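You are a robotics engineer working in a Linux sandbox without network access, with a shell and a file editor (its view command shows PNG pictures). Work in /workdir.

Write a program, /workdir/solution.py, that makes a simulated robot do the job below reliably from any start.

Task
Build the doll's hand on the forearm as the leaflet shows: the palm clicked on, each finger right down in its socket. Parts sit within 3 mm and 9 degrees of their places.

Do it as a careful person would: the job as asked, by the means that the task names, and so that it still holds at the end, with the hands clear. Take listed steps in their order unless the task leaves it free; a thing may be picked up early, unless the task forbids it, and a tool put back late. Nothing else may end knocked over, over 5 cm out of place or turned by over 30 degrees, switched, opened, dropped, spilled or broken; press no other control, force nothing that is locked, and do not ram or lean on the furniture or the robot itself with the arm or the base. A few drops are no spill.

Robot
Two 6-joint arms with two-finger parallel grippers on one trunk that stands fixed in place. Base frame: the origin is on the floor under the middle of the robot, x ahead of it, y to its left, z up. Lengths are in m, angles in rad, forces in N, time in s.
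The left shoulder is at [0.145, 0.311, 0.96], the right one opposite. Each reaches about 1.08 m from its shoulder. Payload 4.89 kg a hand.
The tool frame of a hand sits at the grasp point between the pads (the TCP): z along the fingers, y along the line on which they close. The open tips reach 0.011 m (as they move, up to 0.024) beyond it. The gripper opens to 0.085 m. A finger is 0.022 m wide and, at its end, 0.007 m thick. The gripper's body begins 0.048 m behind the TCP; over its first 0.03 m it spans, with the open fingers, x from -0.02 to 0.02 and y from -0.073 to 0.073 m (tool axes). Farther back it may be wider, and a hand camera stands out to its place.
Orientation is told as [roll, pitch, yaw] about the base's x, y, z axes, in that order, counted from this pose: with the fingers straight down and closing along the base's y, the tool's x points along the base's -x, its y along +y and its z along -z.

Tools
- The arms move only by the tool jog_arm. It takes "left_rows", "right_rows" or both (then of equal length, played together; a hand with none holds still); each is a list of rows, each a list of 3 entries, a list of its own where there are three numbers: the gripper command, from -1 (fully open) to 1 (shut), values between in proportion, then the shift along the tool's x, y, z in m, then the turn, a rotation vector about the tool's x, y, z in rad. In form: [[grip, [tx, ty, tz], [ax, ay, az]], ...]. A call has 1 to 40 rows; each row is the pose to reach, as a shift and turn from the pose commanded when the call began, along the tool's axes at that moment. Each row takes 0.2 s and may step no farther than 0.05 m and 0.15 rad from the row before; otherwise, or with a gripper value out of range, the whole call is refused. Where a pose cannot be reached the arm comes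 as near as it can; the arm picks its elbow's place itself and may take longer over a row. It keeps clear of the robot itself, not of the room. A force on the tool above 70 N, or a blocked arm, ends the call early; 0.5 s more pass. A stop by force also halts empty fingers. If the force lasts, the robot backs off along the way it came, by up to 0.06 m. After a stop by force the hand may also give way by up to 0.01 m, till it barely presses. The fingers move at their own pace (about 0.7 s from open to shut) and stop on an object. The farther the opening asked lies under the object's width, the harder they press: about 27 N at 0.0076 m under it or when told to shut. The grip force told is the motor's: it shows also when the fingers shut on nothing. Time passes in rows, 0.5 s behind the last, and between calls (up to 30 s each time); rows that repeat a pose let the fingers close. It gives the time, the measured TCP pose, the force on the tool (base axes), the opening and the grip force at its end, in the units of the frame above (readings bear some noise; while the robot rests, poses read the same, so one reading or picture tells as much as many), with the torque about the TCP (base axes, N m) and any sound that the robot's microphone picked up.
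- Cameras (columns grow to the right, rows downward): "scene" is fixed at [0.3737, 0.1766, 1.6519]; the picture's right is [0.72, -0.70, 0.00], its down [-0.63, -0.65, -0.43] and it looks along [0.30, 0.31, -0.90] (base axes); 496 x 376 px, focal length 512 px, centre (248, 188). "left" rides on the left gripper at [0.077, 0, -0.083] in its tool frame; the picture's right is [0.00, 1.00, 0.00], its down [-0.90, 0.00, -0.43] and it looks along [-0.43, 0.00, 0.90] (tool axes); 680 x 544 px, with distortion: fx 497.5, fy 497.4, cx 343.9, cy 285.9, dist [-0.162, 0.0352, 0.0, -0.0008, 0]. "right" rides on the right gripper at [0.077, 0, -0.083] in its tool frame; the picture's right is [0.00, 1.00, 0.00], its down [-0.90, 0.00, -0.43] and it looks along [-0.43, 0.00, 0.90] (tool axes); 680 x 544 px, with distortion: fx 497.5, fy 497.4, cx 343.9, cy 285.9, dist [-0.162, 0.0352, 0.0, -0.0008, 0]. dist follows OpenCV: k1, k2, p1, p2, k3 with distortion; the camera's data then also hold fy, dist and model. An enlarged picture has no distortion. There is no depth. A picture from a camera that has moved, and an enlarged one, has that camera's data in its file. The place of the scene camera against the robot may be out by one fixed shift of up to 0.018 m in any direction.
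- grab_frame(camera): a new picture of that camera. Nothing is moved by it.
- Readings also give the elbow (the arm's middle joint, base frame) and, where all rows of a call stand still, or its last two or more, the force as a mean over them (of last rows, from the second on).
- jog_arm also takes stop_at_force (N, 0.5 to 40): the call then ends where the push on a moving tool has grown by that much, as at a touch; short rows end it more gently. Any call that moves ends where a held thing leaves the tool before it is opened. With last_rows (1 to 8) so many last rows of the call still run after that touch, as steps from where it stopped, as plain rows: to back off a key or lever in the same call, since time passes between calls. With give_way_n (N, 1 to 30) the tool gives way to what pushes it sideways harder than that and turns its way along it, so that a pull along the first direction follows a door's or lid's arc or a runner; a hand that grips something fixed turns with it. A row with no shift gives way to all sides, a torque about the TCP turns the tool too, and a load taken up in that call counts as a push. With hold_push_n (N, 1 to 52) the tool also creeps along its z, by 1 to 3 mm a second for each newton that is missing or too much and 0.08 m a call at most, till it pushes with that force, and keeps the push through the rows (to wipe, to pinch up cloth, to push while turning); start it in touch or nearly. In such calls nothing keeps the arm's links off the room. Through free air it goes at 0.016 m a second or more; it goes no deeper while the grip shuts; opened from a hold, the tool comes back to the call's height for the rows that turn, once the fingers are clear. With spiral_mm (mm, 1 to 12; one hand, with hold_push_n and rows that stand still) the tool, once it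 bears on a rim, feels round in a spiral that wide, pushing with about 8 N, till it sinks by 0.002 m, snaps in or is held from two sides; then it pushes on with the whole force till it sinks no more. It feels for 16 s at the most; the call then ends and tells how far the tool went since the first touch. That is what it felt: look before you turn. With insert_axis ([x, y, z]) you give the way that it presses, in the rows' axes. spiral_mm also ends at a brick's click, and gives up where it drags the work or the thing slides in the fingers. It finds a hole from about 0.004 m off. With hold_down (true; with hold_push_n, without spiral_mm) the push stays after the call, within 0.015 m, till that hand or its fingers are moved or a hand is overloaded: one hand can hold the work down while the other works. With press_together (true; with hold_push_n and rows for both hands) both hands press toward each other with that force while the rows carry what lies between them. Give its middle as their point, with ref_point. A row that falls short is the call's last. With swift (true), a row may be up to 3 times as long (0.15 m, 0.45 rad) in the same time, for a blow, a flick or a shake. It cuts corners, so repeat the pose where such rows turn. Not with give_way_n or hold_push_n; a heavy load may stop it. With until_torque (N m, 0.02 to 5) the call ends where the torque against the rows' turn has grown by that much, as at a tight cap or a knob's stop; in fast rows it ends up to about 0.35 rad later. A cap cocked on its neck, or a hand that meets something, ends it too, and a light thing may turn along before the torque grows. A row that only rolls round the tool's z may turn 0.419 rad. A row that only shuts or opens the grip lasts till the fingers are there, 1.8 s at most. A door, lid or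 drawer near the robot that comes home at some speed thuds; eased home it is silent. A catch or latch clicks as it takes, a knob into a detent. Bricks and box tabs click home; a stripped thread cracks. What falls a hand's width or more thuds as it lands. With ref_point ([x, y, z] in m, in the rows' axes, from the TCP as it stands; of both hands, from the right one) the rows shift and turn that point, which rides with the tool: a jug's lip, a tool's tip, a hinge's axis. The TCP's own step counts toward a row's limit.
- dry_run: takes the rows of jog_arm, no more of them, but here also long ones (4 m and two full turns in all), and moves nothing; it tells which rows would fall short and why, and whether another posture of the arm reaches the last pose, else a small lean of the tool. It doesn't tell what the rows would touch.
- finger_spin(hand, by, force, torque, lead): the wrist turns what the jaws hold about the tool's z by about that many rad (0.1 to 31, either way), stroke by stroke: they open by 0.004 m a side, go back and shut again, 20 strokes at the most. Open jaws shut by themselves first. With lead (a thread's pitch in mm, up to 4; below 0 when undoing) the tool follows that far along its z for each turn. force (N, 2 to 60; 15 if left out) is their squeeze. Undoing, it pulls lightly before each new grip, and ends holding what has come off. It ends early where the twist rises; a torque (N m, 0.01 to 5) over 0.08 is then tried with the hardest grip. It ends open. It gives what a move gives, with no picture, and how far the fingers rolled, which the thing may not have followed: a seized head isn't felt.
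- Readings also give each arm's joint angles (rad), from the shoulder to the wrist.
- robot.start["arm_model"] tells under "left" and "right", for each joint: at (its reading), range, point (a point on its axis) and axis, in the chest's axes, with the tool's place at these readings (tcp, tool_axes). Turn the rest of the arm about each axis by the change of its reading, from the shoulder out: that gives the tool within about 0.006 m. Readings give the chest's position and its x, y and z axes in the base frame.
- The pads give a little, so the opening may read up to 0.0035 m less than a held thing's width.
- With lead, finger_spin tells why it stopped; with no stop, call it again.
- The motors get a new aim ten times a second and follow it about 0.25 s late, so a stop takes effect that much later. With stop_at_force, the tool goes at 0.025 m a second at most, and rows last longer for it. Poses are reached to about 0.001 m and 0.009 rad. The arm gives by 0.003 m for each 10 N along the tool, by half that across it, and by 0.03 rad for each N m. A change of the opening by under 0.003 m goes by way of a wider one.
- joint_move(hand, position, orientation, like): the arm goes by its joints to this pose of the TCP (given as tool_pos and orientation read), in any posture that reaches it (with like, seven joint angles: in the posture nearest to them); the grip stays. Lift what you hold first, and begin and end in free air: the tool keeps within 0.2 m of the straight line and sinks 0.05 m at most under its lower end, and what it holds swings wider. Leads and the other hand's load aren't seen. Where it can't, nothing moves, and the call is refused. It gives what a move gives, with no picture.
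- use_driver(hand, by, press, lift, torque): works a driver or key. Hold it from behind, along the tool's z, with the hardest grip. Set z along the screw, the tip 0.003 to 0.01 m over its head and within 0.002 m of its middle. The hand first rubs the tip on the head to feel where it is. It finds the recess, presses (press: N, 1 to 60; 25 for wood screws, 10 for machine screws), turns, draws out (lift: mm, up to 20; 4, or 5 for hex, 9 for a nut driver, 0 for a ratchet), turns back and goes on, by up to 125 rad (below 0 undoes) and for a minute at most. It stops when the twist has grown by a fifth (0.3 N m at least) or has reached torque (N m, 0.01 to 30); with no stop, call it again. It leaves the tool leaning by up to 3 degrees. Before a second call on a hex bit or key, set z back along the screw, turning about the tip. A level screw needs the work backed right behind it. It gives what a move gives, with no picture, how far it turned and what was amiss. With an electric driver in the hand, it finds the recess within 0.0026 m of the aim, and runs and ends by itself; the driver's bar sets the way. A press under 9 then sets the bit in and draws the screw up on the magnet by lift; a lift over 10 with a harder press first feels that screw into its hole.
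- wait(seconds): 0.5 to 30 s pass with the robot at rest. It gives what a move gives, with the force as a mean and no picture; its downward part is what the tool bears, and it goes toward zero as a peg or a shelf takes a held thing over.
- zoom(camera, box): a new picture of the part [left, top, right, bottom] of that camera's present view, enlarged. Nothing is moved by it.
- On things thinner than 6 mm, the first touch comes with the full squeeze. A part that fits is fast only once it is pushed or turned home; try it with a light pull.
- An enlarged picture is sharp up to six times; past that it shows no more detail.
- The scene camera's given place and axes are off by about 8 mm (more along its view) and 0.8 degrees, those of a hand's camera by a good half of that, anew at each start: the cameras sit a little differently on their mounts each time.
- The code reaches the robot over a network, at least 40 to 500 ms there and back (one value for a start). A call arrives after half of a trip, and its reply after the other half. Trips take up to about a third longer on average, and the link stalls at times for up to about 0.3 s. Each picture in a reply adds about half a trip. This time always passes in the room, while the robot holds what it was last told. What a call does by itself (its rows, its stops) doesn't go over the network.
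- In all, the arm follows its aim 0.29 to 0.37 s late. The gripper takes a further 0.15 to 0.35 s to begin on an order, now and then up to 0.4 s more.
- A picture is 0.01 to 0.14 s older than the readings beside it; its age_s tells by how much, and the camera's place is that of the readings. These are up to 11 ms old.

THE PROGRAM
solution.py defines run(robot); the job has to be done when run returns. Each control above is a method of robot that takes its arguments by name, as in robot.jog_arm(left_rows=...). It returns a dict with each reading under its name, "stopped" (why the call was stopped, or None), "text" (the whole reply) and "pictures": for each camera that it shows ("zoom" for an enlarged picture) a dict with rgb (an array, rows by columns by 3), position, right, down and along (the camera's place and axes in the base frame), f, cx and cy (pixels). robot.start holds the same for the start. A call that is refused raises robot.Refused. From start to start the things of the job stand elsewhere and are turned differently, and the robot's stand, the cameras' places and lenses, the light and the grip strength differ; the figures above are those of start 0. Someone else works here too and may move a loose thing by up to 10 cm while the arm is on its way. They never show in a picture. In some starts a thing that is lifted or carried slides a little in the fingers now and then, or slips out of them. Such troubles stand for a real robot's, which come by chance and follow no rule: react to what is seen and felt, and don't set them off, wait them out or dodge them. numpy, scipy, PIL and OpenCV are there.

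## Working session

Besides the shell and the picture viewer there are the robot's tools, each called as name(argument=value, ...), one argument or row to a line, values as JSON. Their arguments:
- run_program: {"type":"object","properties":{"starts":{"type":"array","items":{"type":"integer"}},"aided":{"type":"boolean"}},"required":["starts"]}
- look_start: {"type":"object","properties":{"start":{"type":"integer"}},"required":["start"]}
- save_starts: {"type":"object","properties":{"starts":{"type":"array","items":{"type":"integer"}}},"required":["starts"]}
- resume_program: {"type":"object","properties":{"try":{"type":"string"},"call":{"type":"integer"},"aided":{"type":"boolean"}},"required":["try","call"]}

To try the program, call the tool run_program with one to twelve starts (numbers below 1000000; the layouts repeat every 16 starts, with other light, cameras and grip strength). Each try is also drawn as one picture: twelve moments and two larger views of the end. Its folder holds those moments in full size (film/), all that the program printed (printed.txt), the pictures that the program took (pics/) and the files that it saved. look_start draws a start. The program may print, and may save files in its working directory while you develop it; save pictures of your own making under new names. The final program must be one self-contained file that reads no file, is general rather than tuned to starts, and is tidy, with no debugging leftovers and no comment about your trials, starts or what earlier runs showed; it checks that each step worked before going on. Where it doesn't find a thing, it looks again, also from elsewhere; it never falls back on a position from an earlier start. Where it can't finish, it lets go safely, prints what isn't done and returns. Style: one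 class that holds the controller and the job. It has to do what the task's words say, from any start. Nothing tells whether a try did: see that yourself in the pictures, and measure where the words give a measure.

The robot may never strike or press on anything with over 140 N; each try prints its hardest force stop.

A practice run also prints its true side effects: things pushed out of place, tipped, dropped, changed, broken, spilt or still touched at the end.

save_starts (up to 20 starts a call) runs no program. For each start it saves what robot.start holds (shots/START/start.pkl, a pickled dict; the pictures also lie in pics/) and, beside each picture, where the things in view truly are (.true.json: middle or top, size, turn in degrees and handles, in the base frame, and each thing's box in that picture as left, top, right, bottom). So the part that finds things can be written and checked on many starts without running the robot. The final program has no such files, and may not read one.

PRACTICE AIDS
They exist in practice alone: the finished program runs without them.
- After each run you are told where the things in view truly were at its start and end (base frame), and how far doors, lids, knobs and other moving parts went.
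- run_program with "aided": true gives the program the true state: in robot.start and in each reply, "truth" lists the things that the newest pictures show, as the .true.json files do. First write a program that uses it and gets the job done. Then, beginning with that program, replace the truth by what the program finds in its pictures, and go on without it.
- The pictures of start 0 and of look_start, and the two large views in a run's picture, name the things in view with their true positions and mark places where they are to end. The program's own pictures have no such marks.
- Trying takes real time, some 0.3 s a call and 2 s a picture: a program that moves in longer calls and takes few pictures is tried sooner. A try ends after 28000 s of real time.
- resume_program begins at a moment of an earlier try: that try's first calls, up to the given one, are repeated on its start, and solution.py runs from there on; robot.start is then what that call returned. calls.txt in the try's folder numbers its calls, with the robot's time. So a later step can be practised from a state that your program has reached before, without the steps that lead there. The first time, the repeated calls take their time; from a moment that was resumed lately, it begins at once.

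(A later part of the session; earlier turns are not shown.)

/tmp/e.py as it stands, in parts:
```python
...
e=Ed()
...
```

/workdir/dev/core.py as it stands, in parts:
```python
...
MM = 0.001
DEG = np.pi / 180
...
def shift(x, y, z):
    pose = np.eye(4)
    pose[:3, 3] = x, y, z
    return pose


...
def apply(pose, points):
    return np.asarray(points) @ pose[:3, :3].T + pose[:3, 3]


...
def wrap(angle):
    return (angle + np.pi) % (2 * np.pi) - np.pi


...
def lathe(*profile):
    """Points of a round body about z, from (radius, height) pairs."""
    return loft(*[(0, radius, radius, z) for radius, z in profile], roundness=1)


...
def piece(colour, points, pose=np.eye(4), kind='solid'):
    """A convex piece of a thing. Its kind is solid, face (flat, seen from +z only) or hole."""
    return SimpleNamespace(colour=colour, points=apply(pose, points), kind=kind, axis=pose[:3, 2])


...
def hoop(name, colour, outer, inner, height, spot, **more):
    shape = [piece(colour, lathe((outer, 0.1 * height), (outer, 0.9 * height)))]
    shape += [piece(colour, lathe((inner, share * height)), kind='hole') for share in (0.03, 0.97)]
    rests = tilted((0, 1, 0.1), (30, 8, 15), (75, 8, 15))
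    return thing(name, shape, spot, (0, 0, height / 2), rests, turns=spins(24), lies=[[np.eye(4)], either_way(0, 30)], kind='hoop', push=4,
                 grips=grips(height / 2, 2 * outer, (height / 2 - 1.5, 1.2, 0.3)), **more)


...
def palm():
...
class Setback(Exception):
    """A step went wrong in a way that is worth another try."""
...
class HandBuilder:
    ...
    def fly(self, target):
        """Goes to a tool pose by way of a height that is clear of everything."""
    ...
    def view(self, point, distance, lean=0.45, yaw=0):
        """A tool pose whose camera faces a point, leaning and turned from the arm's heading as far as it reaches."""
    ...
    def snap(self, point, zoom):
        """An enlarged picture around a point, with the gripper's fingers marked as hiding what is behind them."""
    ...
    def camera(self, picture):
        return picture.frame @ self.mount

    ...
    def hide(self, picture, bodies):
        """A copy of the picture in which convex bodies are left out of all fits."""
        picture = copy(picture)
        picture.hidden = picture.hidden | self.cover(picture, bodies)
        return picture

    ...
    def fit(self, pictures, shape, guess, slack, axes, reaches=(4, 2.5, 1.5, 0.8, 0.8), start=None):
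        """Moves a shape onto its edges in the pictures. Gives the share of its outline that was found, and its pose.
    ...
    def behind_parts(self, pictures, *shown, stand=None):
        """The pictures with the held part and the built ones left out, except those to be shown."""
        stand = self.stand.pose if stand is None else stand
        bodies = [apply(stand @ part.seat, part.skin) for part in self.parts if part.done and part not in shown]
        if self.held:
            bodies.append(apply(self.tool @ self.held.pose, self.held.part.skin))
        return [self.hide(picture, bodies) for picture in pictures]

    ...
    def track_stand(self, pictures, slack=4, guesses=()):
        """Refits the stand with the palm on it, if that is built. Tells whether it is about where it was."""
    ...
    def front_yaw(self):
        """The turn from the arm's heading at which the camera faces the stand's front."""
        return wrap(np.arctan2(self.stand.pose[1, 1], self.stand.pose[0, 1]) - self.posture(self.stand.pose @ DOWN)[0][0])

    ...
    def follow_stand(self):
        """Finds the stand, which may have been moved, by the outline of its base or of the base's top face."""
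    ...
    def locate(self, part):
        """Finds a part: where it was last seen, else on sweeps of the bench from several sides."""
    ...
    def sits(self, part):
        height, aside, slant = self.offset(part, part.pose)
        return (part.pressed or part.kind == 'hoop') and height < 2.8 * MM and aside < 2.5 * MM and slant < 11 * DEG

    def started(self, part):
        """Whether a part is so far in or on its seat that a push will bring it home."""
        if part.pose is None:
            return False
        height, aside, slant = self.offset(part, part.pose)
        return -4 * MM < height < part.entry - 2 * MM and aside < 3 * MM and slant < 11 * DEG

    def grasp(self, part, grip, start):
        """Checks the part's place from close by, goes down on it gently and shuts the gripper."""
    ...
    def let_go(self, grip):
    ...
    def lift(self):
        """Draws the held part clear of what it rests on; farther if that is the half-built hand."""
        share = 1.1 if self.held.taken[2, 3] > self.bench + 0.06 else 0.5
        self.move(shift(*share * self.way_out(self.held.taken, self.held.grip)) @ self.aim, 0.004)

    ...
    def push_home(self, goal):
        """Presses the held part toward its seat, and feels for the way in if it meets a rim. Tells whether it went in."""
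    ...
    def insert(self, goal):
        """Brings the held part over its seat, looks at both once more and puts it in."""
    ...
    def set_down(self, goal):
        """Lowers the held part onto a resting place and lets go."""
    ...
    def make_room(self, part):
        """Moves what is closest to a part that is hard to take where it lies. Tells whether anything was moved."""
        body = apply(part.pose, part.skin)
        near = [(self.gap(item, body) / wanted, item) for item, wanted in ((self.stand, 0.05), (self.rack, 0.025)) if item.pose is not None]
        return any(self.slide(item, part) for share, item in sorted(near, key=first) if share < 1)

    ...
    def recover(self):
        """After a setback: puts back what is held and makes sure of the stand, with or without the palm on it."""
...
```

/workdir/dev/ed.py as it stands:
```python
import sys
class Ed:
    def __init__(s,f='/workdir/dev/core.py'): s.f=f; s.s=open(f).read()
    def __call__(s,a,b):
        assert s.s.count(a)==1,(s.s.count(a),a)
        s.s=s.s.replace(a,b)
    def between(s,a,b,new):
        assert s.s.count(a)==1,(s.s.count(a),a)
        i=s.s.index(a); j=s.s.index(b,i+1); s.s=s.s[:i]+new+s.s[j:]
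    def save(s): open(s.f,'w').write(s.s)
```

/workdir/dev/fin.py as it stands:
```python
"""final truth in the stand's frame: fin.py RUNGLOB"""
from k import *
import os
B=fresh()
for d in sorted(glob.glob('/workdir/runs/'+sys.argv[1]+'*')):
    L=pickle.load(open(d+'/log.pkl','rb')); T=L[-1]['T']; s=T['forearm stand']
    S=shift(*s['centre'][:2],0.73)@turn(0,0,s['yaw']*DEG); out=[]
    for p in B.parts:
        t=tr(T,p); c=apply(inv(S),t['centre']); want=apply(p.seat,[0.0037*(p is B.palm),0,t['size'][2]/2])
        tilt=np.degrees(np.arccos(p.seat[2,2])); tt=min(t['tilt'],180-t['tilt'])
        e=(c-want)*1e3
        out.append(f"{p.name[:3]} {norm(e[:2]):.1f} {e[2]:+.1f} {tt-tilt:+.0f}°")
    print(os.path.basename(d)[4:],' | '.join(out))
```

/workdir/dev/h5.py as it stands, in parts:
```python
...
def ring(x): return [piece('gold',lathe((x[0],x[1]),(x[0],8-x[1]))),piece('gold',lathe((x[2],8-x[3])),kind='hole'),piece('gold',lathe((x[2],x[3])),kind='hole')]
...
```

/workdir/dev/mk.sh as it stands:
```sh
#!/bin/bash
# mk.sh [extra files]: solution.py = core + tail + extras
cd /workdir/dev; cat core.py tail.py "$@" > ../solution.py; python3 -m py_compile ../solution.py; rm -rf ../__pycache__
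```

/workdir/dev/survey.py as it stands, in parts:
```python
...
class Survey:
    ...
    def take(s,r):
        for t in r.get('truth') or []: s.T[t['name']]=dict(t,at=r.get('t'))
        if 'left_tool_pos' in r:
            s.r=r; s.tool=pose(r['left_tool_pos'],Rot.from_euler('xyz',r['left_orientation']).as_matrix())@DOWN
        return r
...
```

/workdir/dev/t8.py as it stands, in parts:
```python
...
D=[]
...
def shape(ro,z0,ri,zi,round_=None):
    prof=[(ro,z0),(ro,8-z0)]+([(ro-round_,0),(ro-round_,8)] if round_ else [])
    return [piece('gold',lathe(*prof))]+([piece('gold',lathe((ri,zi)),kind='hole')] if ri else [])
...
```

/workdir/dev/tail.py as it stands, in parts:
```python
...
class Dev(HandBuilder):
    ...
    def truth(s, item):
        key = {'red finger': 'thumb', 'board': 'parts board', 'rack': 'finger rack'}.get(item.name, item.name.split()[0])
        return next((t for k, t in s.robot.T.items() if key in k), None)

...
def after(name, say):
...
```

```bash
cd /workdir/dev; cat > t9.py <<'E'
from t8 import *
def test(sh,reaches,slack=(3,3,3,20,20,0.1)):
    R=[]
    for B,P,t,n in D:
        seat=B.seat(B.ring); ax=seat@shift(*B.ring.middle); N=[]; Q=[]
        for p in P:
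            q,pose=B.fit([p],sh,seat,slack,ax,reaches); Q.append(q)
            N.append(np.cross((B.camera(p)-pose)[:3,3],pose[:3,2]))
        a=np.cross(*N); R.append((t,np.degrees(np.arccos(abs(a[2])/norm(a))),min(Q)))
    R=np.array(R); e=R[:,1]-R[:,0]
    return f'bias {e.mean():.1f} sd {e.std():.1f} range {e.min():.1f} {e.max():.1f} q {R[:,2].mean():.2f} {R[:,2].min():.2f}\n'+' '.join(f'{t:.0f}:{m:.1f}' for t,m,_ in sorted(map(tuple,R)))
for name,sh in (('now',D[0][0].ring.shape),('slim',shape(6.65,.5,5.3,7.7)),('slim2',hoop('r','gold',6.65,5.3,8,('gold',0,1,1)).shape),('slim3',hoop('r','gold',6.8,5.3,8,('gold',0,1,1)).shape),('slim4',hoop('r','gold',6.6,5.2,8,('gold',0,1,1)).shape)):
    print(name,test(sh,(3,2,1.2,.8,.8)))
E
python3 t9.py
```

```text
now bias -0.3 sd 1.1 range -3.7 1.4 q 0.59 0.49
1:0.4 1:1.2 1:1.8 1:2.1 2:1.5 2:2.9 3:2.5 3:3.4 3:3.6 3:3.6 3:3.9 4:4.0 4:4.7 4:4.9 4:5.2 5:2.3 5:2.5 5:3.2 5:3.4 5:3.7 5:4.8 5:4.8 5:5.0 5:5.0 5:5.9 5:6.0 5:6.4 6:4.8 6:5.7 6:5.7 6:6.0 6:7.1 7:6.6 7:6.7 7:6.8 8:6.2 8:6.7 8:9.2 9:7.0 10:8.7 10:9.3 10:10.4 12:8.3 12:10.8 12:11.0 12:11.9 13:12.0 13:13.9
slim bias 0.5 sd 0.9 range -1.8 3.0 q 0.60 0.54
1:1.4 1:1.9 1:2.3 1:4.0 2:1.0 2:1.9 3:3.2 3:3.7 3:4.6 3:4.6 3:4.8 4:5.0 4:5.2 4:5.5 4:5.6 5:3.2 5:4.6 5:4.8 5:4.9 5:5.2 5:5.3 5:5.4 5:5.4 5:6.1 5:6.7 5:6.8 5:7.1 6:5.5 6:5.9 6:6.6 6:7.3 6:7.7 7:6.6 7:7.4 7:8.0 8:6.7 8:7.3 8:8.1 9:8.6 10:9.9 10:10.5 10:11.0 12:11.2 12:12.1 12:12.5 12:13.0 13:13.4 13:13.6
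slim2 bias -0.7 sd 1.5 range -4.2 2.6 q 0.60 0.51
1:0.8 1:1.0 1:2.2 1:3.6 2:2.6 2:3.5 3:2.8 3:3.7 3:4.1 3:4.3 3:4.5 4:3.3 4:3.4 4:4.8 4:5.5 5:1.5 5:2.0 5:2.6 5:2.7 5:2.8 5:4.0 5:4.3 5:4.6 5:5.4 5:5.9 5:6.2 5:6.2 6:4.0 6:4.5 6:4.7 6:5.1 6:5.5 7:4.8 7:6.0 7:7.2 8:5.2 8:6.0 8:7.1 9:7.3 10:7.6 10:9.1 10:9.8 12:7.8 12:10.6 12:10.7 12:11.1 13:9.3 13:11.7
slim3 bias -0.7 sd 1.4 range -4.7 1.8 q 0.58 0.49
1:0.9 1:1.3 1:1.9 1:2.8 2:0.9 2:2.3 3:2.1 3:2.7 3:3.3 3:3.9 3:4.6 4:2.5 4:3.5 4:4.9 4:5.1 5:2.3 5:2.4 5:2.6 5:2.9 5:3.2 5:3.5 5:4.9 5:5.4 5:5.7 5:5.8 5:6.3 5:6.6 6:4.1 6:4.6 6:4.7 6:4.8 6:7.4 7:4.9 7:5.3 7:5.7 8:5.7 8:7.2 8:7.4 9:8.1 10:7.8 10:9.2 10:10.2 12:7.3 12:9.5 12:9.5 12:12.0 13:11.5 13:12.4
slim4 bias -0.5 sd 1.6 range -4.8 2.8 q 0.61 0.51
1:1.0 1:1.4 1:2.1 1:3.8 2:2.3 2:3.1 3:3.3 3:3.8 3:3.9 3:4.2 3:4.3 4:3.3 4:3.9 4:5.2 4:5.6 5:2.0 5:2.0 5:2.1 5:2.2 5:3.5 5:4.4 5:4.8 5:5.4 5:5.6 5:6.2 5:6.3 5:6.4 6:4.1 6:4.2 6:5.6 6:5.6 6:5.7 7:5.6 7:5.8 7:6.9 8:5.4 8:5.5 8:6.1 9:7.6 10:8.4 10:9.1 10:9.5 12:7.2 12:11.5 12:11.5 12:12.0 13:9.8 13:11.7
```

```bash
cd /workdir/dev; cat > e1.py <<'E'
from ed import Ed
e=Ed()
e.between("    def check(self, latest):","    def recover(self):",'''    def flat_side(self):
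        """The turn from the arm's heading at which the camera faces the nearer flat side of the hand."""
        yaw = self.front_yaw()
        return yaw if abs(yaw) < 1.8 else wrap(yaw + np.pi)

    def check(self, latest):
        """Looks at the hand from its flat side and marks which parts sit where they belong."""
        for _ in range(3):
            centre = apply(self.stand.pose, [0.008, 0, 0.125 if self.palm.done else 0.09])
            self.fly(self.view(centre, 0.26, 0.85, self.flat_side()))
            picture = self.snap(centre, 2.2)
            if self.track_stand([self.hide(picture, [apply(self.seat(latest), latest.skin)])]):
                break
            self.follow_stand()
        else:
            raise Setback('the stand is hard to make out')
        for part in self.parts:
            if part is latest or part.done and part not in (self.cuff, self.palm):
                seat = self.seat(part)
                pictures = self.behind_parts([picture], part, self.palm, self.cuff)
                problem = pictures, [p for p in part.shape if p.kind != 'hole'], seat, (0.7, 0.7, 5, 4, 4, 2), seat @ shift(0, 0, 6 * MM)
                quality, pose = max((self.fit(*problem, np.geomspace(4, part.coarseness, 5), seat @ shift(0, 0, height * MM))
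                                     for height in (0, 6, 12)), key=first)
                part.pose = pose if quality > 0.33 else None
                part.done = part.pose is not None and self.sits(part)

    def place(self, part):
        """Takes a part that was found and seats it, or else makes it easier to take."""
        plan = self.plan(part)
        if (plan is None or plan.awkward) and self.make_room(part):
            return
        if plan is None:
            raise Setback(f'there is no room to take the {part.name}')
        self.grasp(part, plan.grip, plan.start)
        if plan.lie is not None:
            self.lift()
            self.set_down(plan.goal)
            part.lain.append(plan.lie)
            return
        if self.started(part):
            self.push_home(inv(self.stand.pose) @ shift(*(self.seat(part) - plan.start)[:3, 3]) @ plan.start)
        else:
            self.lift()
            self.insert(inv(self.stand.pose) @ plan.goal)
        self.let_go(plan.grip)
        self.check(part)

    def ring_slant(self):
        """The angle of the ring on its finger, from how it leans to the side in two close pictures."""
        seat, planes = self.seat(self.ring), []
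        middle = seat @ shift(*self.ring.middle)
        band = [piece('gold', lathe((6.65, 0.5), (6.65, 7.5))), piece('gold', lathe((5.3, 7.7)), kind='hole')]
        for yaw in (-0.6, 0.6):
            self.fly(self.view(middle[:3, 3], 0.2, 1, self.flat_side() + yaw))
            picture = self.snap(middle[:3, 3], 5)
            quality, pose = self.fit([picture], band, seat, (3, 3, 3, 20, 20, 0.1), middle, (3, 2, 1.2, 0.8, 0.8))
            if quality < 0.3:
                raise Setback('the ring is hard to make out')
            planes.append(np.cross((self.camera(picture) - pose)[:3, 3], pose[:3, 2]))
        axis = np.cross(*planes)
        return np.arccos(abs(axis @ seat[:3, 2]) / norm(axis))

    def level_ring(self):
        """The ring rests on a narrow rim and may tip as it is let go: sets it anew till it lies level."""
        for limit in np.linspace(5.5, 8, 10):
            self.ring.done = False
            if self.ring_slant() < limit * DEG:
                self.ring.done = True
                return
            self.ring.pose, self.failed_grasps = self.seat(self.ring), []
            self.place(self.ring)
            if not all(part.done for part in self.parts):
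                break
        self.ring.done = False

    def build(self, part):
        """One try at a part, from wherever it is."""
        if part.pressed or self.started(part) or part.pose is None and part.last_seen is not None:
            self.check(part)
        if not (part.done or part.colour == 'plain' and self.started(part)):
            self.locate(part)
            part.done = self.sits(part)
        if not part.done:
            self.place(part)
        if part is self.ring and part.done:
            self.level_ring()

''')
e.save()
e=Ed('/workdir/dev/tail.py')
e("after('make_room'","after('ring_slant', lambda s, r: f'{r / DEG:.1f} true {s.truth(s.ring) and s.truth(s.ring)[\"tilt\"]} q {s.qs[-2:]}')\nafter('make_room'")
e.save()
E
python3 e1.py; ./mk.sh
```

```text
(no output)
```

run_program(
  starts=[56,57,58,60,61,63,66,70,75,78],
  aided=true,
)

```text
start 56: the program ran to its end; ended at 532 s after 231 calls; force stops 0; side effects: none; picture: runs/031_start56/film.png
truly, at the start (base frame, m): forearm stand middle [0.604, 0.39, 0.783], turned -124.0 degrees; lace cuff middle [0.567, 0.238, 0.739], turned 14.0 degrees; purple-tipped finger middle [0.605, 0.557, 0.761], turned -99.0 degrees; pink-tipped finger middle [0.598, 0.51, 0.758], turned -99.0 degrees; red-tipped thumb middle [0.646, 0.527, 0.757], turned -99.0 degrees; yellow-tipped finger middle [0.694, 0.543, 0.764], turned -99.0 degrees; green-tipped finger middle [0.687, 0.496, 0.762], turned -99.0 degrees; gold ring middle [0.593, 0.291, 0.742], turned -28.0 degrees; doll palm middle [0.659, 0.274, 0.762], turned -101.0 degrees; finger rack middle [0.646, 0.527, 0.74], turned -99.0 degrees; small parts board middle [0.605, 0.289, 0.74], turned -101.0 degrees
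truly, at the end (base frame, m): forearm stand middle [0.604, 0.39, 0.783], turned -124.0 degrees; lace cuff middle [0.604, 0.39, 0.809], turned 114.0 degrees; purple-tipped finger middle [0.593, 0.372, 0.878], turned -81.0 degrees; pink-tipped finger middle [0.617, 0.409, 0.871], turned -76.0 degrees; red-tipped thumb middle [0.586, 0.361, 0.852], turned -68.0 degrees; yellow-tipped finger middle [0.6, 0.385, 0.885], turned -81.0 degrees; green-tipped finger middle [0.609, 0.396, 0.88], turned -79.0 degrees; gold ring middle [0.601, 0.384, 0.873], turned 59.0 degrees; doll palm middle [0.602, 0.386, 0.846], turned -124.0 degrees; small parts board middle [0.604, 0.288, 0.74], turned -101.0 degrees; finger rack middle [0.646, 0.526, 0.74], turned -99.0 degrees; hand leaflet middle [0.93, 0.418, 0.863], turned -108.0 degrees
The hand is built.
calls 231 pictures 61 t 532 cpu 36

start 57: the program ran to its end; ended at 491 s after 230 calls; force stops 0; side effects: none; picture: runs/031_start57/film.png
truly, at the start (base frame, m): forearm stand middle [0.656, 0.389, 0.783], turned -98.0 degrees; lace cuff middle [0.606, 0.262, 0.743], turned 103.0 degrees; purple-tipped finger middle [0.662, 0.523, 0.761], turned -93.0 degrees; pink-tipped finger middle [0.659, 0.475, 0.758], turned -93.0 degrees; red-tipped thumb middle [0.705, 0.496, 0.757], turned -93.0 degrees; yellow-tipped finger middle [0.752, 0.518, 0.764], turned -93.0 degrees; green-tipped finger middle [0.749, 0.47, 0.762], turned -93.0 degrees; gold ring middle [0.798, 0.171, 0.734], turned -70.0 degrees; doll palm middle [0.678, 0.205, 0.762], turned -110.0 degrees; small parts board middle [0.643, 0.252, 0.74], turned -99.0 degrees; finger rack middle [0.705, 0.496, 0.74], turned -93.0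 degrees
truly, at the end (base frame, m): forearm stand middle [0.656, 0.389, 0.783], turned -98.0 degrees; lace cuff middle [0.656, 0.389, 0.809], turned 111.0 degrees; purple-tipped finger middle [0.653, 0.369, 0.878], turned -50.0 degrees; pink-tipped finger middle [0.659, 0.411, 0.872], turned -45.0 degrees; red-tipped thumb middle [0.651, 0.356, 0.852], turned -43.0 degrees; yellow-tipped finger middle [0.655, 0.384, 0.885], turned -48.0 degrees; green-tipped finger middle [0.657, 0.398, 0.879], turned -41.0 degrees; gold ring middle [0.655, 0.383, 0.874], turned 14.0 degrees; doll palm middle [0.655, 0.385, 0.846], turned -98.0 degrees; small parts board middle [0.643, 0.252, 0.74], turned -99.0 degrees; finger rack middle [0.705, 0.496, 0.74], turned -93.0 degrees; hand leaflet middle [0.997, 0.377, 0.863], turned -108.0 degrees
The hand is built.
calls 230 pictures 61 t 491 cpu 35

start 58: the program ran to its end; ended at 896 s after 360 calls; force stops 0; side effects: none; picture: runs/031_start58/film.png
truly, at the start (base frame, m): forearm stand middle [0.664, 0.376, 0.783], turned -68.0 degrees; lace cuff middle [0.605, 0.219, 0.743], turned -4.0 degrees; purple-tipped finger middle [0.636, 0.525, 0.761], turned -92.0 degrees; pink-tipped finger middle [0.634, 0.477, 0.758], turned -92.0 degrees; red-tipped thumb middle [0.68, 0.5, 0.757], turned -92.0 degrees; yellow-tipped finger middle [0.726, 0.522, 0.764], turned -92.0 degrees; green-tipped finger middle [0.724, 0.474, 0.762], turned -92.0 degrees; gold ring middle [0.576, 0.293, 0.742], turned -3.0 degrees; doll palm middle [0.771, 0.177, 0.754], turned -139.0 degrees; finger rack middle [0.68, 0.5, 0.74], turned -92.0 degrees; small parts board middle [0.643, 0.252, 0.74], turned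 -99.0 degrees
truly, at the end (base frame, m): forearm stand middle [0.664, 0.376, 0.783], turned -68.0 degrees; lace cuff middle [0.664, 0.376, 0.809], turned 4.0 degrees; purple-tipped finger middle [0.672, 0.357, 0.878], turned -14.0 degrees; pink-tipped finger middle [0.655, 0.397, 0.872], turned -32.0 degrees; red-tipped thumb middle [0.677, 0.345, 0.852], turned -36.0 degrees; yellow-tipped finger middle [0.665, 0.371, 0.885], turned -29.0 degrees; green-tipped finger middle [0.661, 0.384, 0.879], turned -31.0 degrees; gold ring middle [0.665, 0.371, 0.874], turned 107.0 degrees; doll palm middle [0.665, 0.372, 0.846], turned -68.0 degrees; finger rack middle [0.681, 0.499, 0.74], turned -92.0 degrees
Stopped: the ring is nowhere to be seen. Not done: ring
calls 360 pictures 127 t 896 cpu 86

start 60: the program ran to its end; ended at 544 s after 248 calls; force stops 0; side effects: none; picture: runs/031_start60/film.png
truly, at the start (base frame, m): forearm stand middle [0.627, 0.338, 0.783], turned -99.0 degrees; lace cuff middle [0.63, 0.211, 0.743], turned -106.0 degrees; purple-tipped finger middle [0.607, 0.493, 0.761], turned -97.0 degrees; pink-tipped finger middle [0.601, 0.445, 0.758], turned -97.0 degrees; red-tipped thumb middle [0.649, 0.463, 0.757], turned -97.0 degrees; yellow-tipped finger middle [0.697, 0.481, 0.764], turned -97.0 degrees; green-tipped finger middle [0.69, 0.434, 0.762], turned -97.0 degrees; gold ring middle [0.55, 0.199, 0.742], turned -169.0 degrees; doll palm middle [0.686, 0.19, 0.762], turned -106.0 degrees; small parts board middle [0.634, 0.21, 0.74], turned -106.0 degrees; finger rack middle [0.649, 0.463, 0.74], turned -97.0 degrees
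truly, at the end (base frame, m): forearm stand middle [0.627, 0.338, 0.783], turned -99.0 degrees; lace cuff middle [0.626, 0.338, 0.809], turned -90.0 degrees; purple-tipped finger middle [0.624, 0.317, 0.878], turned -47.0 degrees; pink-tipped finger middle [0.631, 0.36, 0.872], turned -52.0 degrees; red-tipped thumb middle [0.622, 0.305, 0.852], turned -45.0 degrees; yellow-tipped finger middle [0.626, 0.331, 0.885], turned -68.0 degrees; green-tipped finger middle [0.628, 0.346, 0.88], turned -49.0 degrees; gold ring middle [0.626, 0.332, 0.873], turned -89.0 degrees; doll palm middle [0.626, 0.334, 0.846], turned -99.0 degrees; small parts board middle [0.634, 0.21, 0.74], turned -106.0 degrees; finger rack middle [0.649, 0.464, 0.74], turned -97.0 degrees; hand leaflet middle [0.952, 0.328, 0.863], turned -90.0 degrees
#212 setback: the ring slipped out
The hand is built.
calls 248 pictures 67 t 544 cpu 38

start 61: the program ran to its end; ended at 510 s after 203 calls; force stops 0; side effects: none; picture: runs/031_start61/film.png
truly, at the start (base frame, m): forearm stand middle [0.65, 0.373, 0.783], turned -106.0 degrees; lace cuff middle [0.604, 0.265, 0.743], turned 80.0 degrees; purple-tipped finger middle [0.66, 0.535, 0.761], turned -118.0 degrees; pink-tipped finger middle [0.637, 0.493, 0.758], turned -118.0 degrees; red-tipped thumb middle [0.688, 0.493, 0.757], turned -118.0 degrees; yellow-tipped finger middle [0.739, 0.493, 0.764], turned -118.0 degrees; green-tipped finger middle [0.716, 0.451, 0.762], turned -118.0 degrees; gold ring middle [0.585, 0.202, 0.734], turned -23.0 degrees; doll palm middle [0.714, 0.201, 0.762], turned -86.0 degrees; finger rack middle [0.688, 0.493, 0.74], turned -118.0 degrees; closed laptop middle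 [0.762, 0.746, 0.738], turned -9.0 degrees; small parts board middle [0.65, 0.25, 0.74], turned -103.0 degrees; photo printer middle [0.791, 0.84, 0.783], turned -9.0 degrees
truly, at the end (base frame, m): forearm stand middle [0.65, 0.373, 0.783], turned -106.0 degrees; lace cuff middle [0.604, 0.265, 0.743], turned 80.0 degrees; purple-tipped finger middle [0.66, 0.535, 0.761], turned -118.0 degrees; pink-tipped finger middle [0.637, 0.493, 0.758], turned -118.0 degrees; red-tipped thumb middle [0.688, 0.493, 0.757], turned -118.0 degrees; yellow-tipped finger middle [0.739, 0.493, 0.764], turned -118.0 degrees; green-tipped finger middle [0.716, 0.451, 0.762], turned -118.0 degrees; gold ring middle [0.585, 0.202, 0.734], turned -23.0 degrees; doll palm middle [0.714, 0.201, 0.762], turned -86.0 degrees; small parts board middle [0.65, 0.25, 0.74], turned -103.0 degrees; finger rack middle [0.688, 0.493, 0.74], turned -118.0 degrees; hand leaflet middle [0.993, 0.355, 0.863], turned -100.0 degrees
#24 setback: there is no room to take the cuff
#30 setback: there is no room to take the cuff
#36 setback: there is no room to take the cuff
#94 setback: there is no room to take the cuff
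#100 setback: there is no room to take the cuff
#106 setback: there is no room to take the cuff
#112 setback: there is no room to take the cuff
#182 setback: there is no room to take the cuff
#188 setback: there is no room to take the cuff
#194 setback: there is no room to take the cuff
#200 setback: there is no room to take the cuff
Stopped: the cuff could not be put in place. Not done: cuff, palm, pink finger, red finger, green finger, yellow finger, purple finger, ring
calls 203 pictures 101 t 510 cpu 206

start 63: the program ran to its end; ended at 836 s after 334 calls; force stops 0; side effects: none; picture: runs/031_start63/film.png
truly, at the start (base frame, m): forearm stand middle [0.844, 0.199, 0.783], turned -175.0 degrees; lace cuff middle [0.69, 0.07, 0.735], turned 127.0 degrees; purple-tipped finger middle [0.922, 0.316, 0.761], turned -144.0 degrees; pink-tipped finger middle [0.883, 0.288, 0.758], turned -144.0 degrees; red-tipped thumb middle [0.929, 0.266, 0.757], turned -144.0 degrees; yellow-tipped finger middle [0.975, 0.243, 0.764], turned -144.0 degrees; green-tipped finger middle [0.936, 0.215, 0.762], turned -144.0 degrees; gold ring middle [0.709, 0.184, 0.742], turned 140.0 degrees; doll palm middle [0.752, 0.052, 0.762], turned -73.0 degrees; small parts board middle [0.733, 0.123, 0.74], turned -144.0 degrees
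truly, at the end (base frame, m): forearm stand middle [0.844, 0.2, 0.783], turned -175.0 degrees; lace cuff middle [0.844, 0.2, 0.809], turned 87.0 degrees; purple-tipped finger middle [0.822, 0.198, 0.878], turned -179.0 degrees; pink-tipped finger middle [0.867, 0.201, 0.872], turned -122.0 degrees; red-tipped thumb middle [0.81, 0.197, 0.852], turned -120.0 degrees; yellow-tipped finger middle [0.838, 0.199, 0.885], turned -165.0 degrees; green-tipped finger middle [0.852, 0.201, 0.879], turned -35.0 degrees; gold ring middle [0.838, 0.199, 0.873], turned 150.0 degrees; doll palm middle [0.84, 0.199, 0.846], turned -175.0 degrees; finger rack middle [0.929, 0.266, 0.74], turned -144.0 degrees; small parts board middle [0.733, 0.123, 0.74], turned -144.0 degrees; hand leaflet middle [1.062, -0.009, 0.863], turned -153.0 degrees
The hand is built.
calls 334 pictures 85 t 836 cpu 52

start 66: the program ran to its end; ended at 1283 s after 520 calls; force stops 0; side effects: none; picture: runs/031_start66/film.png
truly, at the start (base frame, m): forearm stand middle [0.662, 0.373, 0.783], turned -99.0 degrees; lace cuff middle [0.637, 0.256, 0.743], turned -104.0 degrees; purple-tipped finger middle [0.646, 0.525, 0.761], turned -103.0 degrees; pink-tipped finger middle [0.636, 0.478, 0.758], turned -103.0 degrees; red-tipped thumb middle [0.685, 0.491, 0.757], turned -103.0 degrees; yellow-tipped finger middle [0.734, 0.504, 0.764], turned -103.0 degrees; green-tipped finger middle [0.723, 0.458, 0.762], turned -103.0 degrees; gold ring middle [0.56, 0.254, 0.742], turned 32.0 degrees; doll palm middle [0.7, 0.206, 0.762], turned -165.0 degrees; small parts board middle [0.641, 0.255, 0.74], turned -104.0 degrees; finger rack middle [0.685, 0.491, 0.74],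 turned -103.0 degrees
truly, at the end (base frame, m): forearm stand middle [0.663, 0.373, 0.783], turned -99.0 degrees; lace cuff middle [0.662, 0.373, 0.809], turned -93.0 degrees; purple-tipped finger middle [0.659, 0.352, 0.878], turned -53.0 degrees; pink-tipped finger middle [0.666, 0.396, 0.871], turned -22.0 degrees; red-tipped thumb middle [0.658, 0.34, 0.852], turned -60.0 degrees; yellow-tipped finger middle [0.662, 0.369, 0.885], turned -55.0 degrees; green-tipped finger middle [0.664, 0.382, 0.879], turned -49.0 degrees; gold ring middle [0.662, 0.368, 0.873], turned 121.0 degrees; doll palm middle [0.662, 0.369, 0.846], turned -99.0 degrees; small parts board middle [0.641, 0.255, 0.74], turned -104.0 degrees; finger rack middle [0.684, 0.491, 0.74], turned -103.0 degrees; hand leaflet middle [1.001, 0.402, 0.863], turned -108.0 degrees
_arm(left_rows=[[self.grip, s[:3, 3].tolist(), rotvec(s).tolist()] for s in steps], **options)
  File "solution.py", line 1363, in call
    raise RuntimeError('call budget')
RuntimeError: call budget

calls 520 pictures 130 t 1283 cpu 90

start 70: the program ran to its end; ended at 588 s after 246 calls; force stops 0; side effects: none; picture: runs/031_start70/film.png
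truly, at the start (base frame, m): forearm stand middle [0.656, 0.37, 0.783], turned -78.0 degrees; lace cuff middle [0.604, 0.211, 0.741], turned 114.0 degrees; purple-tipped finger middle [0.647, 0.523, 0.761], turned -107.0 degrees; pink-tipped finger middle [0.633, 0.477, 0.758], turned -107.0 degrees; red-tipped thumb middle [0.683, 0.486, 0.757], turned -107.0 degrees; yellow-tipped finger middle [0.733, 0.496, 0.764], turned -107.0 degrees; green-tipped finger middle [0.719, 0.45, 0.762], turned -107.0 degrees; gold ring middle [0.659, 0.193, 0.734], turned 120.0 degrees; doll palm middle [0.698, 0.24, 0.762], turned -99.0 degrees; small parts board middle [0.643, 0.252, 0.74], turned -99.0 degrees; finger rack middle [0.683, 0.486, 0.74], turned -107.0 degrees
truly, at the end (base frame, m): forearm stand middle [0.656, 0.37, 0.783], turned -78.0 degrees; lace cuff middle [0.657, 0.37, 0.809], turned -135.0 degrees; purple-tipped finger middle [0.66, 0.35, 0.878], turned -47.0 degrees; pink-tipped finger middle [0.651, 0.393, 0.872], turned -46.0 degrees; red-tipped thumb middle [0.663, 0.337, 0.852], turned -70.0 degrees; yellow-tipped finger middle [0.657, 0.364, 0.885], turned -54.0 degrees; green-tipped finger middle [0.655, 0.379, 0.879], turned -50.0 degrees; gold ring middle [0.657, 0.365, 0.873], turned -44.0 degrees; doll palm middle [0.657, 0.366, 0.846], turned -78.0 degrees; small parts board middle [0.643, 0.252, 0.74], turned -99.0 degrees; finger rack middle [0.682, 0.487, 0.74], turned -107.0 degrees; hand leaflet middle [0.945, 0.372, 0.863], turned -115.0 degrees
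The hand is built.
calls 246 pictures 65 t 588 cpu 45

start 75: the program ran to its end; ended at 905 s after 334 calls; force stops 0; side effects: none; picture: runs/031_start75/film.png
truly, at the start (base frame, m): forearm stand middle [0.825, 0.206, 0.783], turned -162.0 degrees; lace cuff middle [0.717, 0.071, 0.74], turned -175.0 degrees; purple-tipped finger middle [0.934, 0.316, 0.761], turned -146.0 degrees; pink-tipped finger middle [0.894, 0.289, 0.758], turned -146.0 degrees; red-tipped thumb middle [0.939, 0.265, 0.757], turned -146.0 degrees; yellow-tipped finger middle [0.984, 0.242, 0.764], turned -146.0 degrees; green-tipped finger middle [0.945, 0.215, 0.762], turned -146.0 degrees; gold ring middle [0.66, 0.122, 0.734], turned -22.0 degrees; doll palm middle [0.787, -0.021, 0.754], turned 49.0 degrees; small parts board middle [0.753, 0.112, 0.74], turned -133.0 degrees
truly, at the end (base frame, m): forearm stand middle [0.825, 0.206, 0.783], turned -162.0 degrees; lace cuff middle [0.824, 0.207, 0.809], turned 143.0 degrees; purple-tipped finger middle [0.804, 0.2, 0.878], turned -143.0 degrees; pink-tipped finger middle [0.847, 0.214, 0.872], turned -170.0 degrees; red-tipped thumb middle [0.793, 0.196, 0.852], turned 118.0 degrees; yellow-tipped finger middle [0.819, 0.205, 0.885], turned -77.0 degrees; green-tipped finger middle [0.833, 0.209, 0.88], turned -128.0 degrees; gold ring middle [0.819, 0.205, 0.873], turned -17.0 degrees; doll palm middle [0.821, 0.205, 0.846], turned -162.0 degrees; small parts board middle [0.753, 0.112, 0.74], turned -133.0 degrees; finger rack middle [0.939, 0.265, 0.74], turned -146.0 degrees; hand leaflet middle [1.087, -0.022, 0.863], turned -151.0 degrees
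The hand is built.
calls 334 pictures 85 t 905 cpu 54

start 78: the program ran to its end; ended at 606 s after 264 calls; force stops 0; side effects: none; picture: runs/031_start78/film.png
truly, at the start (base frame, m): forearm stand middle [0.657, 0.376, 0.783], turned -110.0 degrees; lace cuff middle [0.77, 0.185, 0.735], turned -126.0 degrees; purple-tipped finger middle [0.66, 0.518, 0.761], turned -104.0 degrees; pink-tipped finger middle [0.648, 0.471, 0.758], turned -104.0 degrees; red-tipped thumb middle [0.698, 0.484, 0.757], turned -104.0 degrees; yellow-tipped finger middle [0.747, 0.496, 0.764], turned -104.0 degrees; green-tipped finger middle [0.736, 0.449, 0.762], turned -104.0 degrees; gold ring middle [0.573, 0.344, 0.734], turned 142.0 degrees; doll palm middle [0.676, 0.185, 0.754], turned -61.0 degrees; small parts board middle [0.643, 0.253, 0.74], turned -99.0 degrees; finger rack middle [0.698, 0.484, 0.74], turned -104.0 degrees
truly, at the end (base frame, m): forearm stand middle [0.657, 0.376, 0.783], turned -110.0 degrees; lace cuff middle [0.657, 0.376, 0.809], turned -113.0 degrees; purple-tipped finger middle [0.65, 0.356, 0.878], turned -58.0 degrees; pink-tipped finger middle [0.665, 0.398, 0.871], turned -62.0 degrees; red-tipped thumb middle [0.646, 0.345, 0.852], turned -78.0 degrees; yellow-tipped finger middle [0.655, 0.37, 0.885], turned -67.0 degrees; green-tipped finger middle [0.66, 0.384, 0.88], turned -43.0 degrees; gold ring middle [0.655, 0.371, 0.873], turned -166.0 degrees; doll palm middle [0.656, 0.372, 0.846], turned -110.0 degrees; small parts board middle [0.643, 0.253, 0.74], turned -99.0 degrees; finger rack middle [0.698, 0.483, 0.74], turned -103.0 degrees; hand leaflet middle [0.997, 0.354, 0.863], turned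 -97.0 degrees
The hand is built.
calls 264 pictures 69 t 606 cpu 39
```

```bash
cd /workdir/dev; python3 fin.py 031; for d in ../runs/031*; do echo $d $(grep -h ring_slant.*true $d/dbg.txt | sed 's/.*s\] //'| tr '\n' '|'); done
```

```text
start56 cuf 0.0 +0.4 +0° | pal 0.9 +0.3 +0° | pin 1.7 -0.2 +5° | red 2.3 -0.1 +5° | gre 1.0 +1.0 -0° | yel 0.5 +0.9 -0° | pur 1.0 +0.4 +0° | rin 1.0 -0.6 +2°
start57 cuf 0.0 +0.4 +0° | pal 0.6 +0.3 +0° | pin 0.9 +0.8 +2° | red 1.2 -0.1 +5° | gre 0.8 +0.0 -0° | yel 1.2 +0.9 -0° | pur 0.6 +0.4 +0° | rin 0.2 +0.4 -0°
start58 cuf 0.0 +0.4 +0° | pal 0.7 +0.3 +0° | pin 1.6 +0.8 +5° | red 1.5 -0.1 +5° | gre 0.3 +0.0 -0° | yel 1.6 +0.9 +5° | pur 0.4 +0.4 +0° | rin 1.5 +0.4 +7°
start60 cuf 1.0 +0.4 +0° | pal 0.5 +0.3 +0° | pin 1.2 +0.8 +4° | red 1.2 -0.1 +5° | gre 0.4 +1.0 -0° | yel 0.8 +0.9 -0° | pur 0.5 +0.4 +0° | rin 0.1 -0.6 -0°
start61 cuf 117.4 -65.6 +0° | pal 180.6 -83.7 +0° | pin 101.3 -113.2 -21° | red 158.0 -95.1 -42° | gre 94.6 -117.0 -10° | yel 155.3 -120.1 -0° | pur 182.7 -116.6 -12° | rin 176.8 -139.6 -0°
start63 cuf 0.0 +0.4 +0° | pal 0.7 +0.3 +0° | pin 2.0 +0.8 +5° | red 1.9 -0.1 +5° | gre 0.4 +0.0 -0° | yel 0.5 +0.9 -0° | pur 1.3 +0.4 +0° | rin 0.5 -0.6 +5°
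start66 cuf 1.0 +0.4 +0° | pal 0.5 +0.3 +0° | pin 2.0 -0.2 +5° | red 1.2 -0.1 +5° | gre 0.8 +0.0 -0° | yel 2.2 +0.9 +5° | pur 0.9 +0.4 +0° | rin 1.1 -0.6 +13°
start70 cuf 1.0 +0.4 +0° | pal 0.4 +0.3 +0° | pin 2.2 +0.8 +5° | red 1.6 -0.1 +5° | gre 1.1 +0.0 -0° | yel 0.3 +0.9 -0° | pur 0.5 +0.4 +0° | rin 1.1 -0.6 +5°
start75 cuf 1.4 +0.4 +0° | pal 0.5 +0.3 +0° | pin 2.2 +0.8 +5° | red 1.4 -0.1 +5° | gre 0.4 +1.0 -0° | yel 0.9 +0.9 -0° | pur 1.3 +0.4 +0° | rin 0.9 -0.6 +3°
start78 cuf 0.0 +0.4 +0° | pal 0.6 +0.3 +0° | pin 2.1 -0.2 +5° | red 0.8 -0.1 +5° | gre 0.2 +1.0 -0° | yel 0.2 +0.9 -0° | pur 0.4 +0.4 +0° | rin 0.8 -0.6 +3°
../runs/031_start56 4.2 true 2 q [0.64, 0.64]|
../runs/031_start57 2.1 true 0 q [0.63, 0.63]|
../runs/031_start58
../runs/031_start60 2.4 true 0 q [0.62, 0.62]|
../runs/031_start61
../runs/031_start63 10.9 true 10 q [0.61, 0.65]|13.3 true 13 q [0.6, 0.63]|13.6 true 13 q [0.6, 0.63]|13.3 true 13 q [0.6, 0.64]|9.9 true 9 q [0.6, 0.62]|7.0 true 6 q [0.6, 0.65]|6.3 true 5 q [0.59, 0.65]|
../runs/031_start66 10.4 true 11 q [0.6, 0.59]|10.3 true 11 q [0.6, 0.59]|10.6 true 11 q [0.59, 0.58]|10.7 true 11 q [0.59, 0.59]|11.2 true 12 q [0.58, 0.59]|11.3 true 12 q [0.59, 0.59]|11.4 true 12 q [0.59, 0.59]|11.2 true 12 q [0.59, 0.59]|11.8 true 12 q [0.58, 0.58]|12.0 true 13 q [0.58, 0.58]|12.0 true 13 q [0.59, 0.59]|12.0 true 13 q [0.59, 0.57]|12.3 true 13 q [0.59, 0.58]|12.5 true 13 q [0.59, 0.57]|11.9 true 13 q [0.59, 0.57]|12.2 true 13 q [0.59, 0.57]|11.8 true 13 q [0.59, 0.58]|12.1 true 13 q [0.59, 0.57]|
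../runs/031_start70 6.1 true 6 q [0.59, 0.59]|5.4 true 5 q [0.61, 0.59]|
../runs/031_start75 5.6 true 4 q [0.65, 0.64]|6.4 true 5 q [0.65, 0.63]|8.0 true 6 q [0.64, 0.65]|11.7 true 11 q [0.64, 0.63]|7.3 true 6 q [0.65, 0.65]|7.2 true 6 q [0.65, 0.64]|5.7 true 3 q [0.64, 0.64]|
../runs/031_start78 8.1 true 7 q [0.64, 0.63]|11.9 true 11 q [0.65, 0.65]|5.4 true 3 q [0.62, 0.63]|
```

```bash
cd /workdir; ls; ls dev; wc -l dev/core.py; ls -d */ ; ls tries 2>/dev/null | tail -30
```

```text
dev
pics
runs
shots
solution.py
start0
v
a.py
brief.py
c1.py
c2.py
cases.pkl
core.py
core_017.py
core_018.py
core_019.py
core_025.py
core_027.py
d1.py
d2.py
d3.py
d4.py
e1.py
ed.py
f1.py
f2.py
f3.py
fin.py
g1.py
g2.py
g3.py
geo.py
h.py
h1.py
h2.py
h3.py
h4.py
h5.py
ins.sh
k.py
k1.py
k2.py
k3.py
k4.py
k5.py
k6.py
lib.py
m1.py
mc.py
mk.sh
p1.py
p2.py
p3.py
p4.py
p5.py
p6.py
q1.py
r1.py
r2.py
r3.py
res.py
sheet.py
show.sh
survey.py
t1.py
t2.py
t3.py
t4.py
t5.py
t6.py
t7.py
t8.py
t9.py
tail.py
vis.py
x_drag.py
x_drop.py
x_dry.py
x_ins.py
x_prof.py
x_res.py
x_ring.py
x_short.py
1332 dev/core.py
dev/
pics/
runs/
shots/
start0/
v/
```

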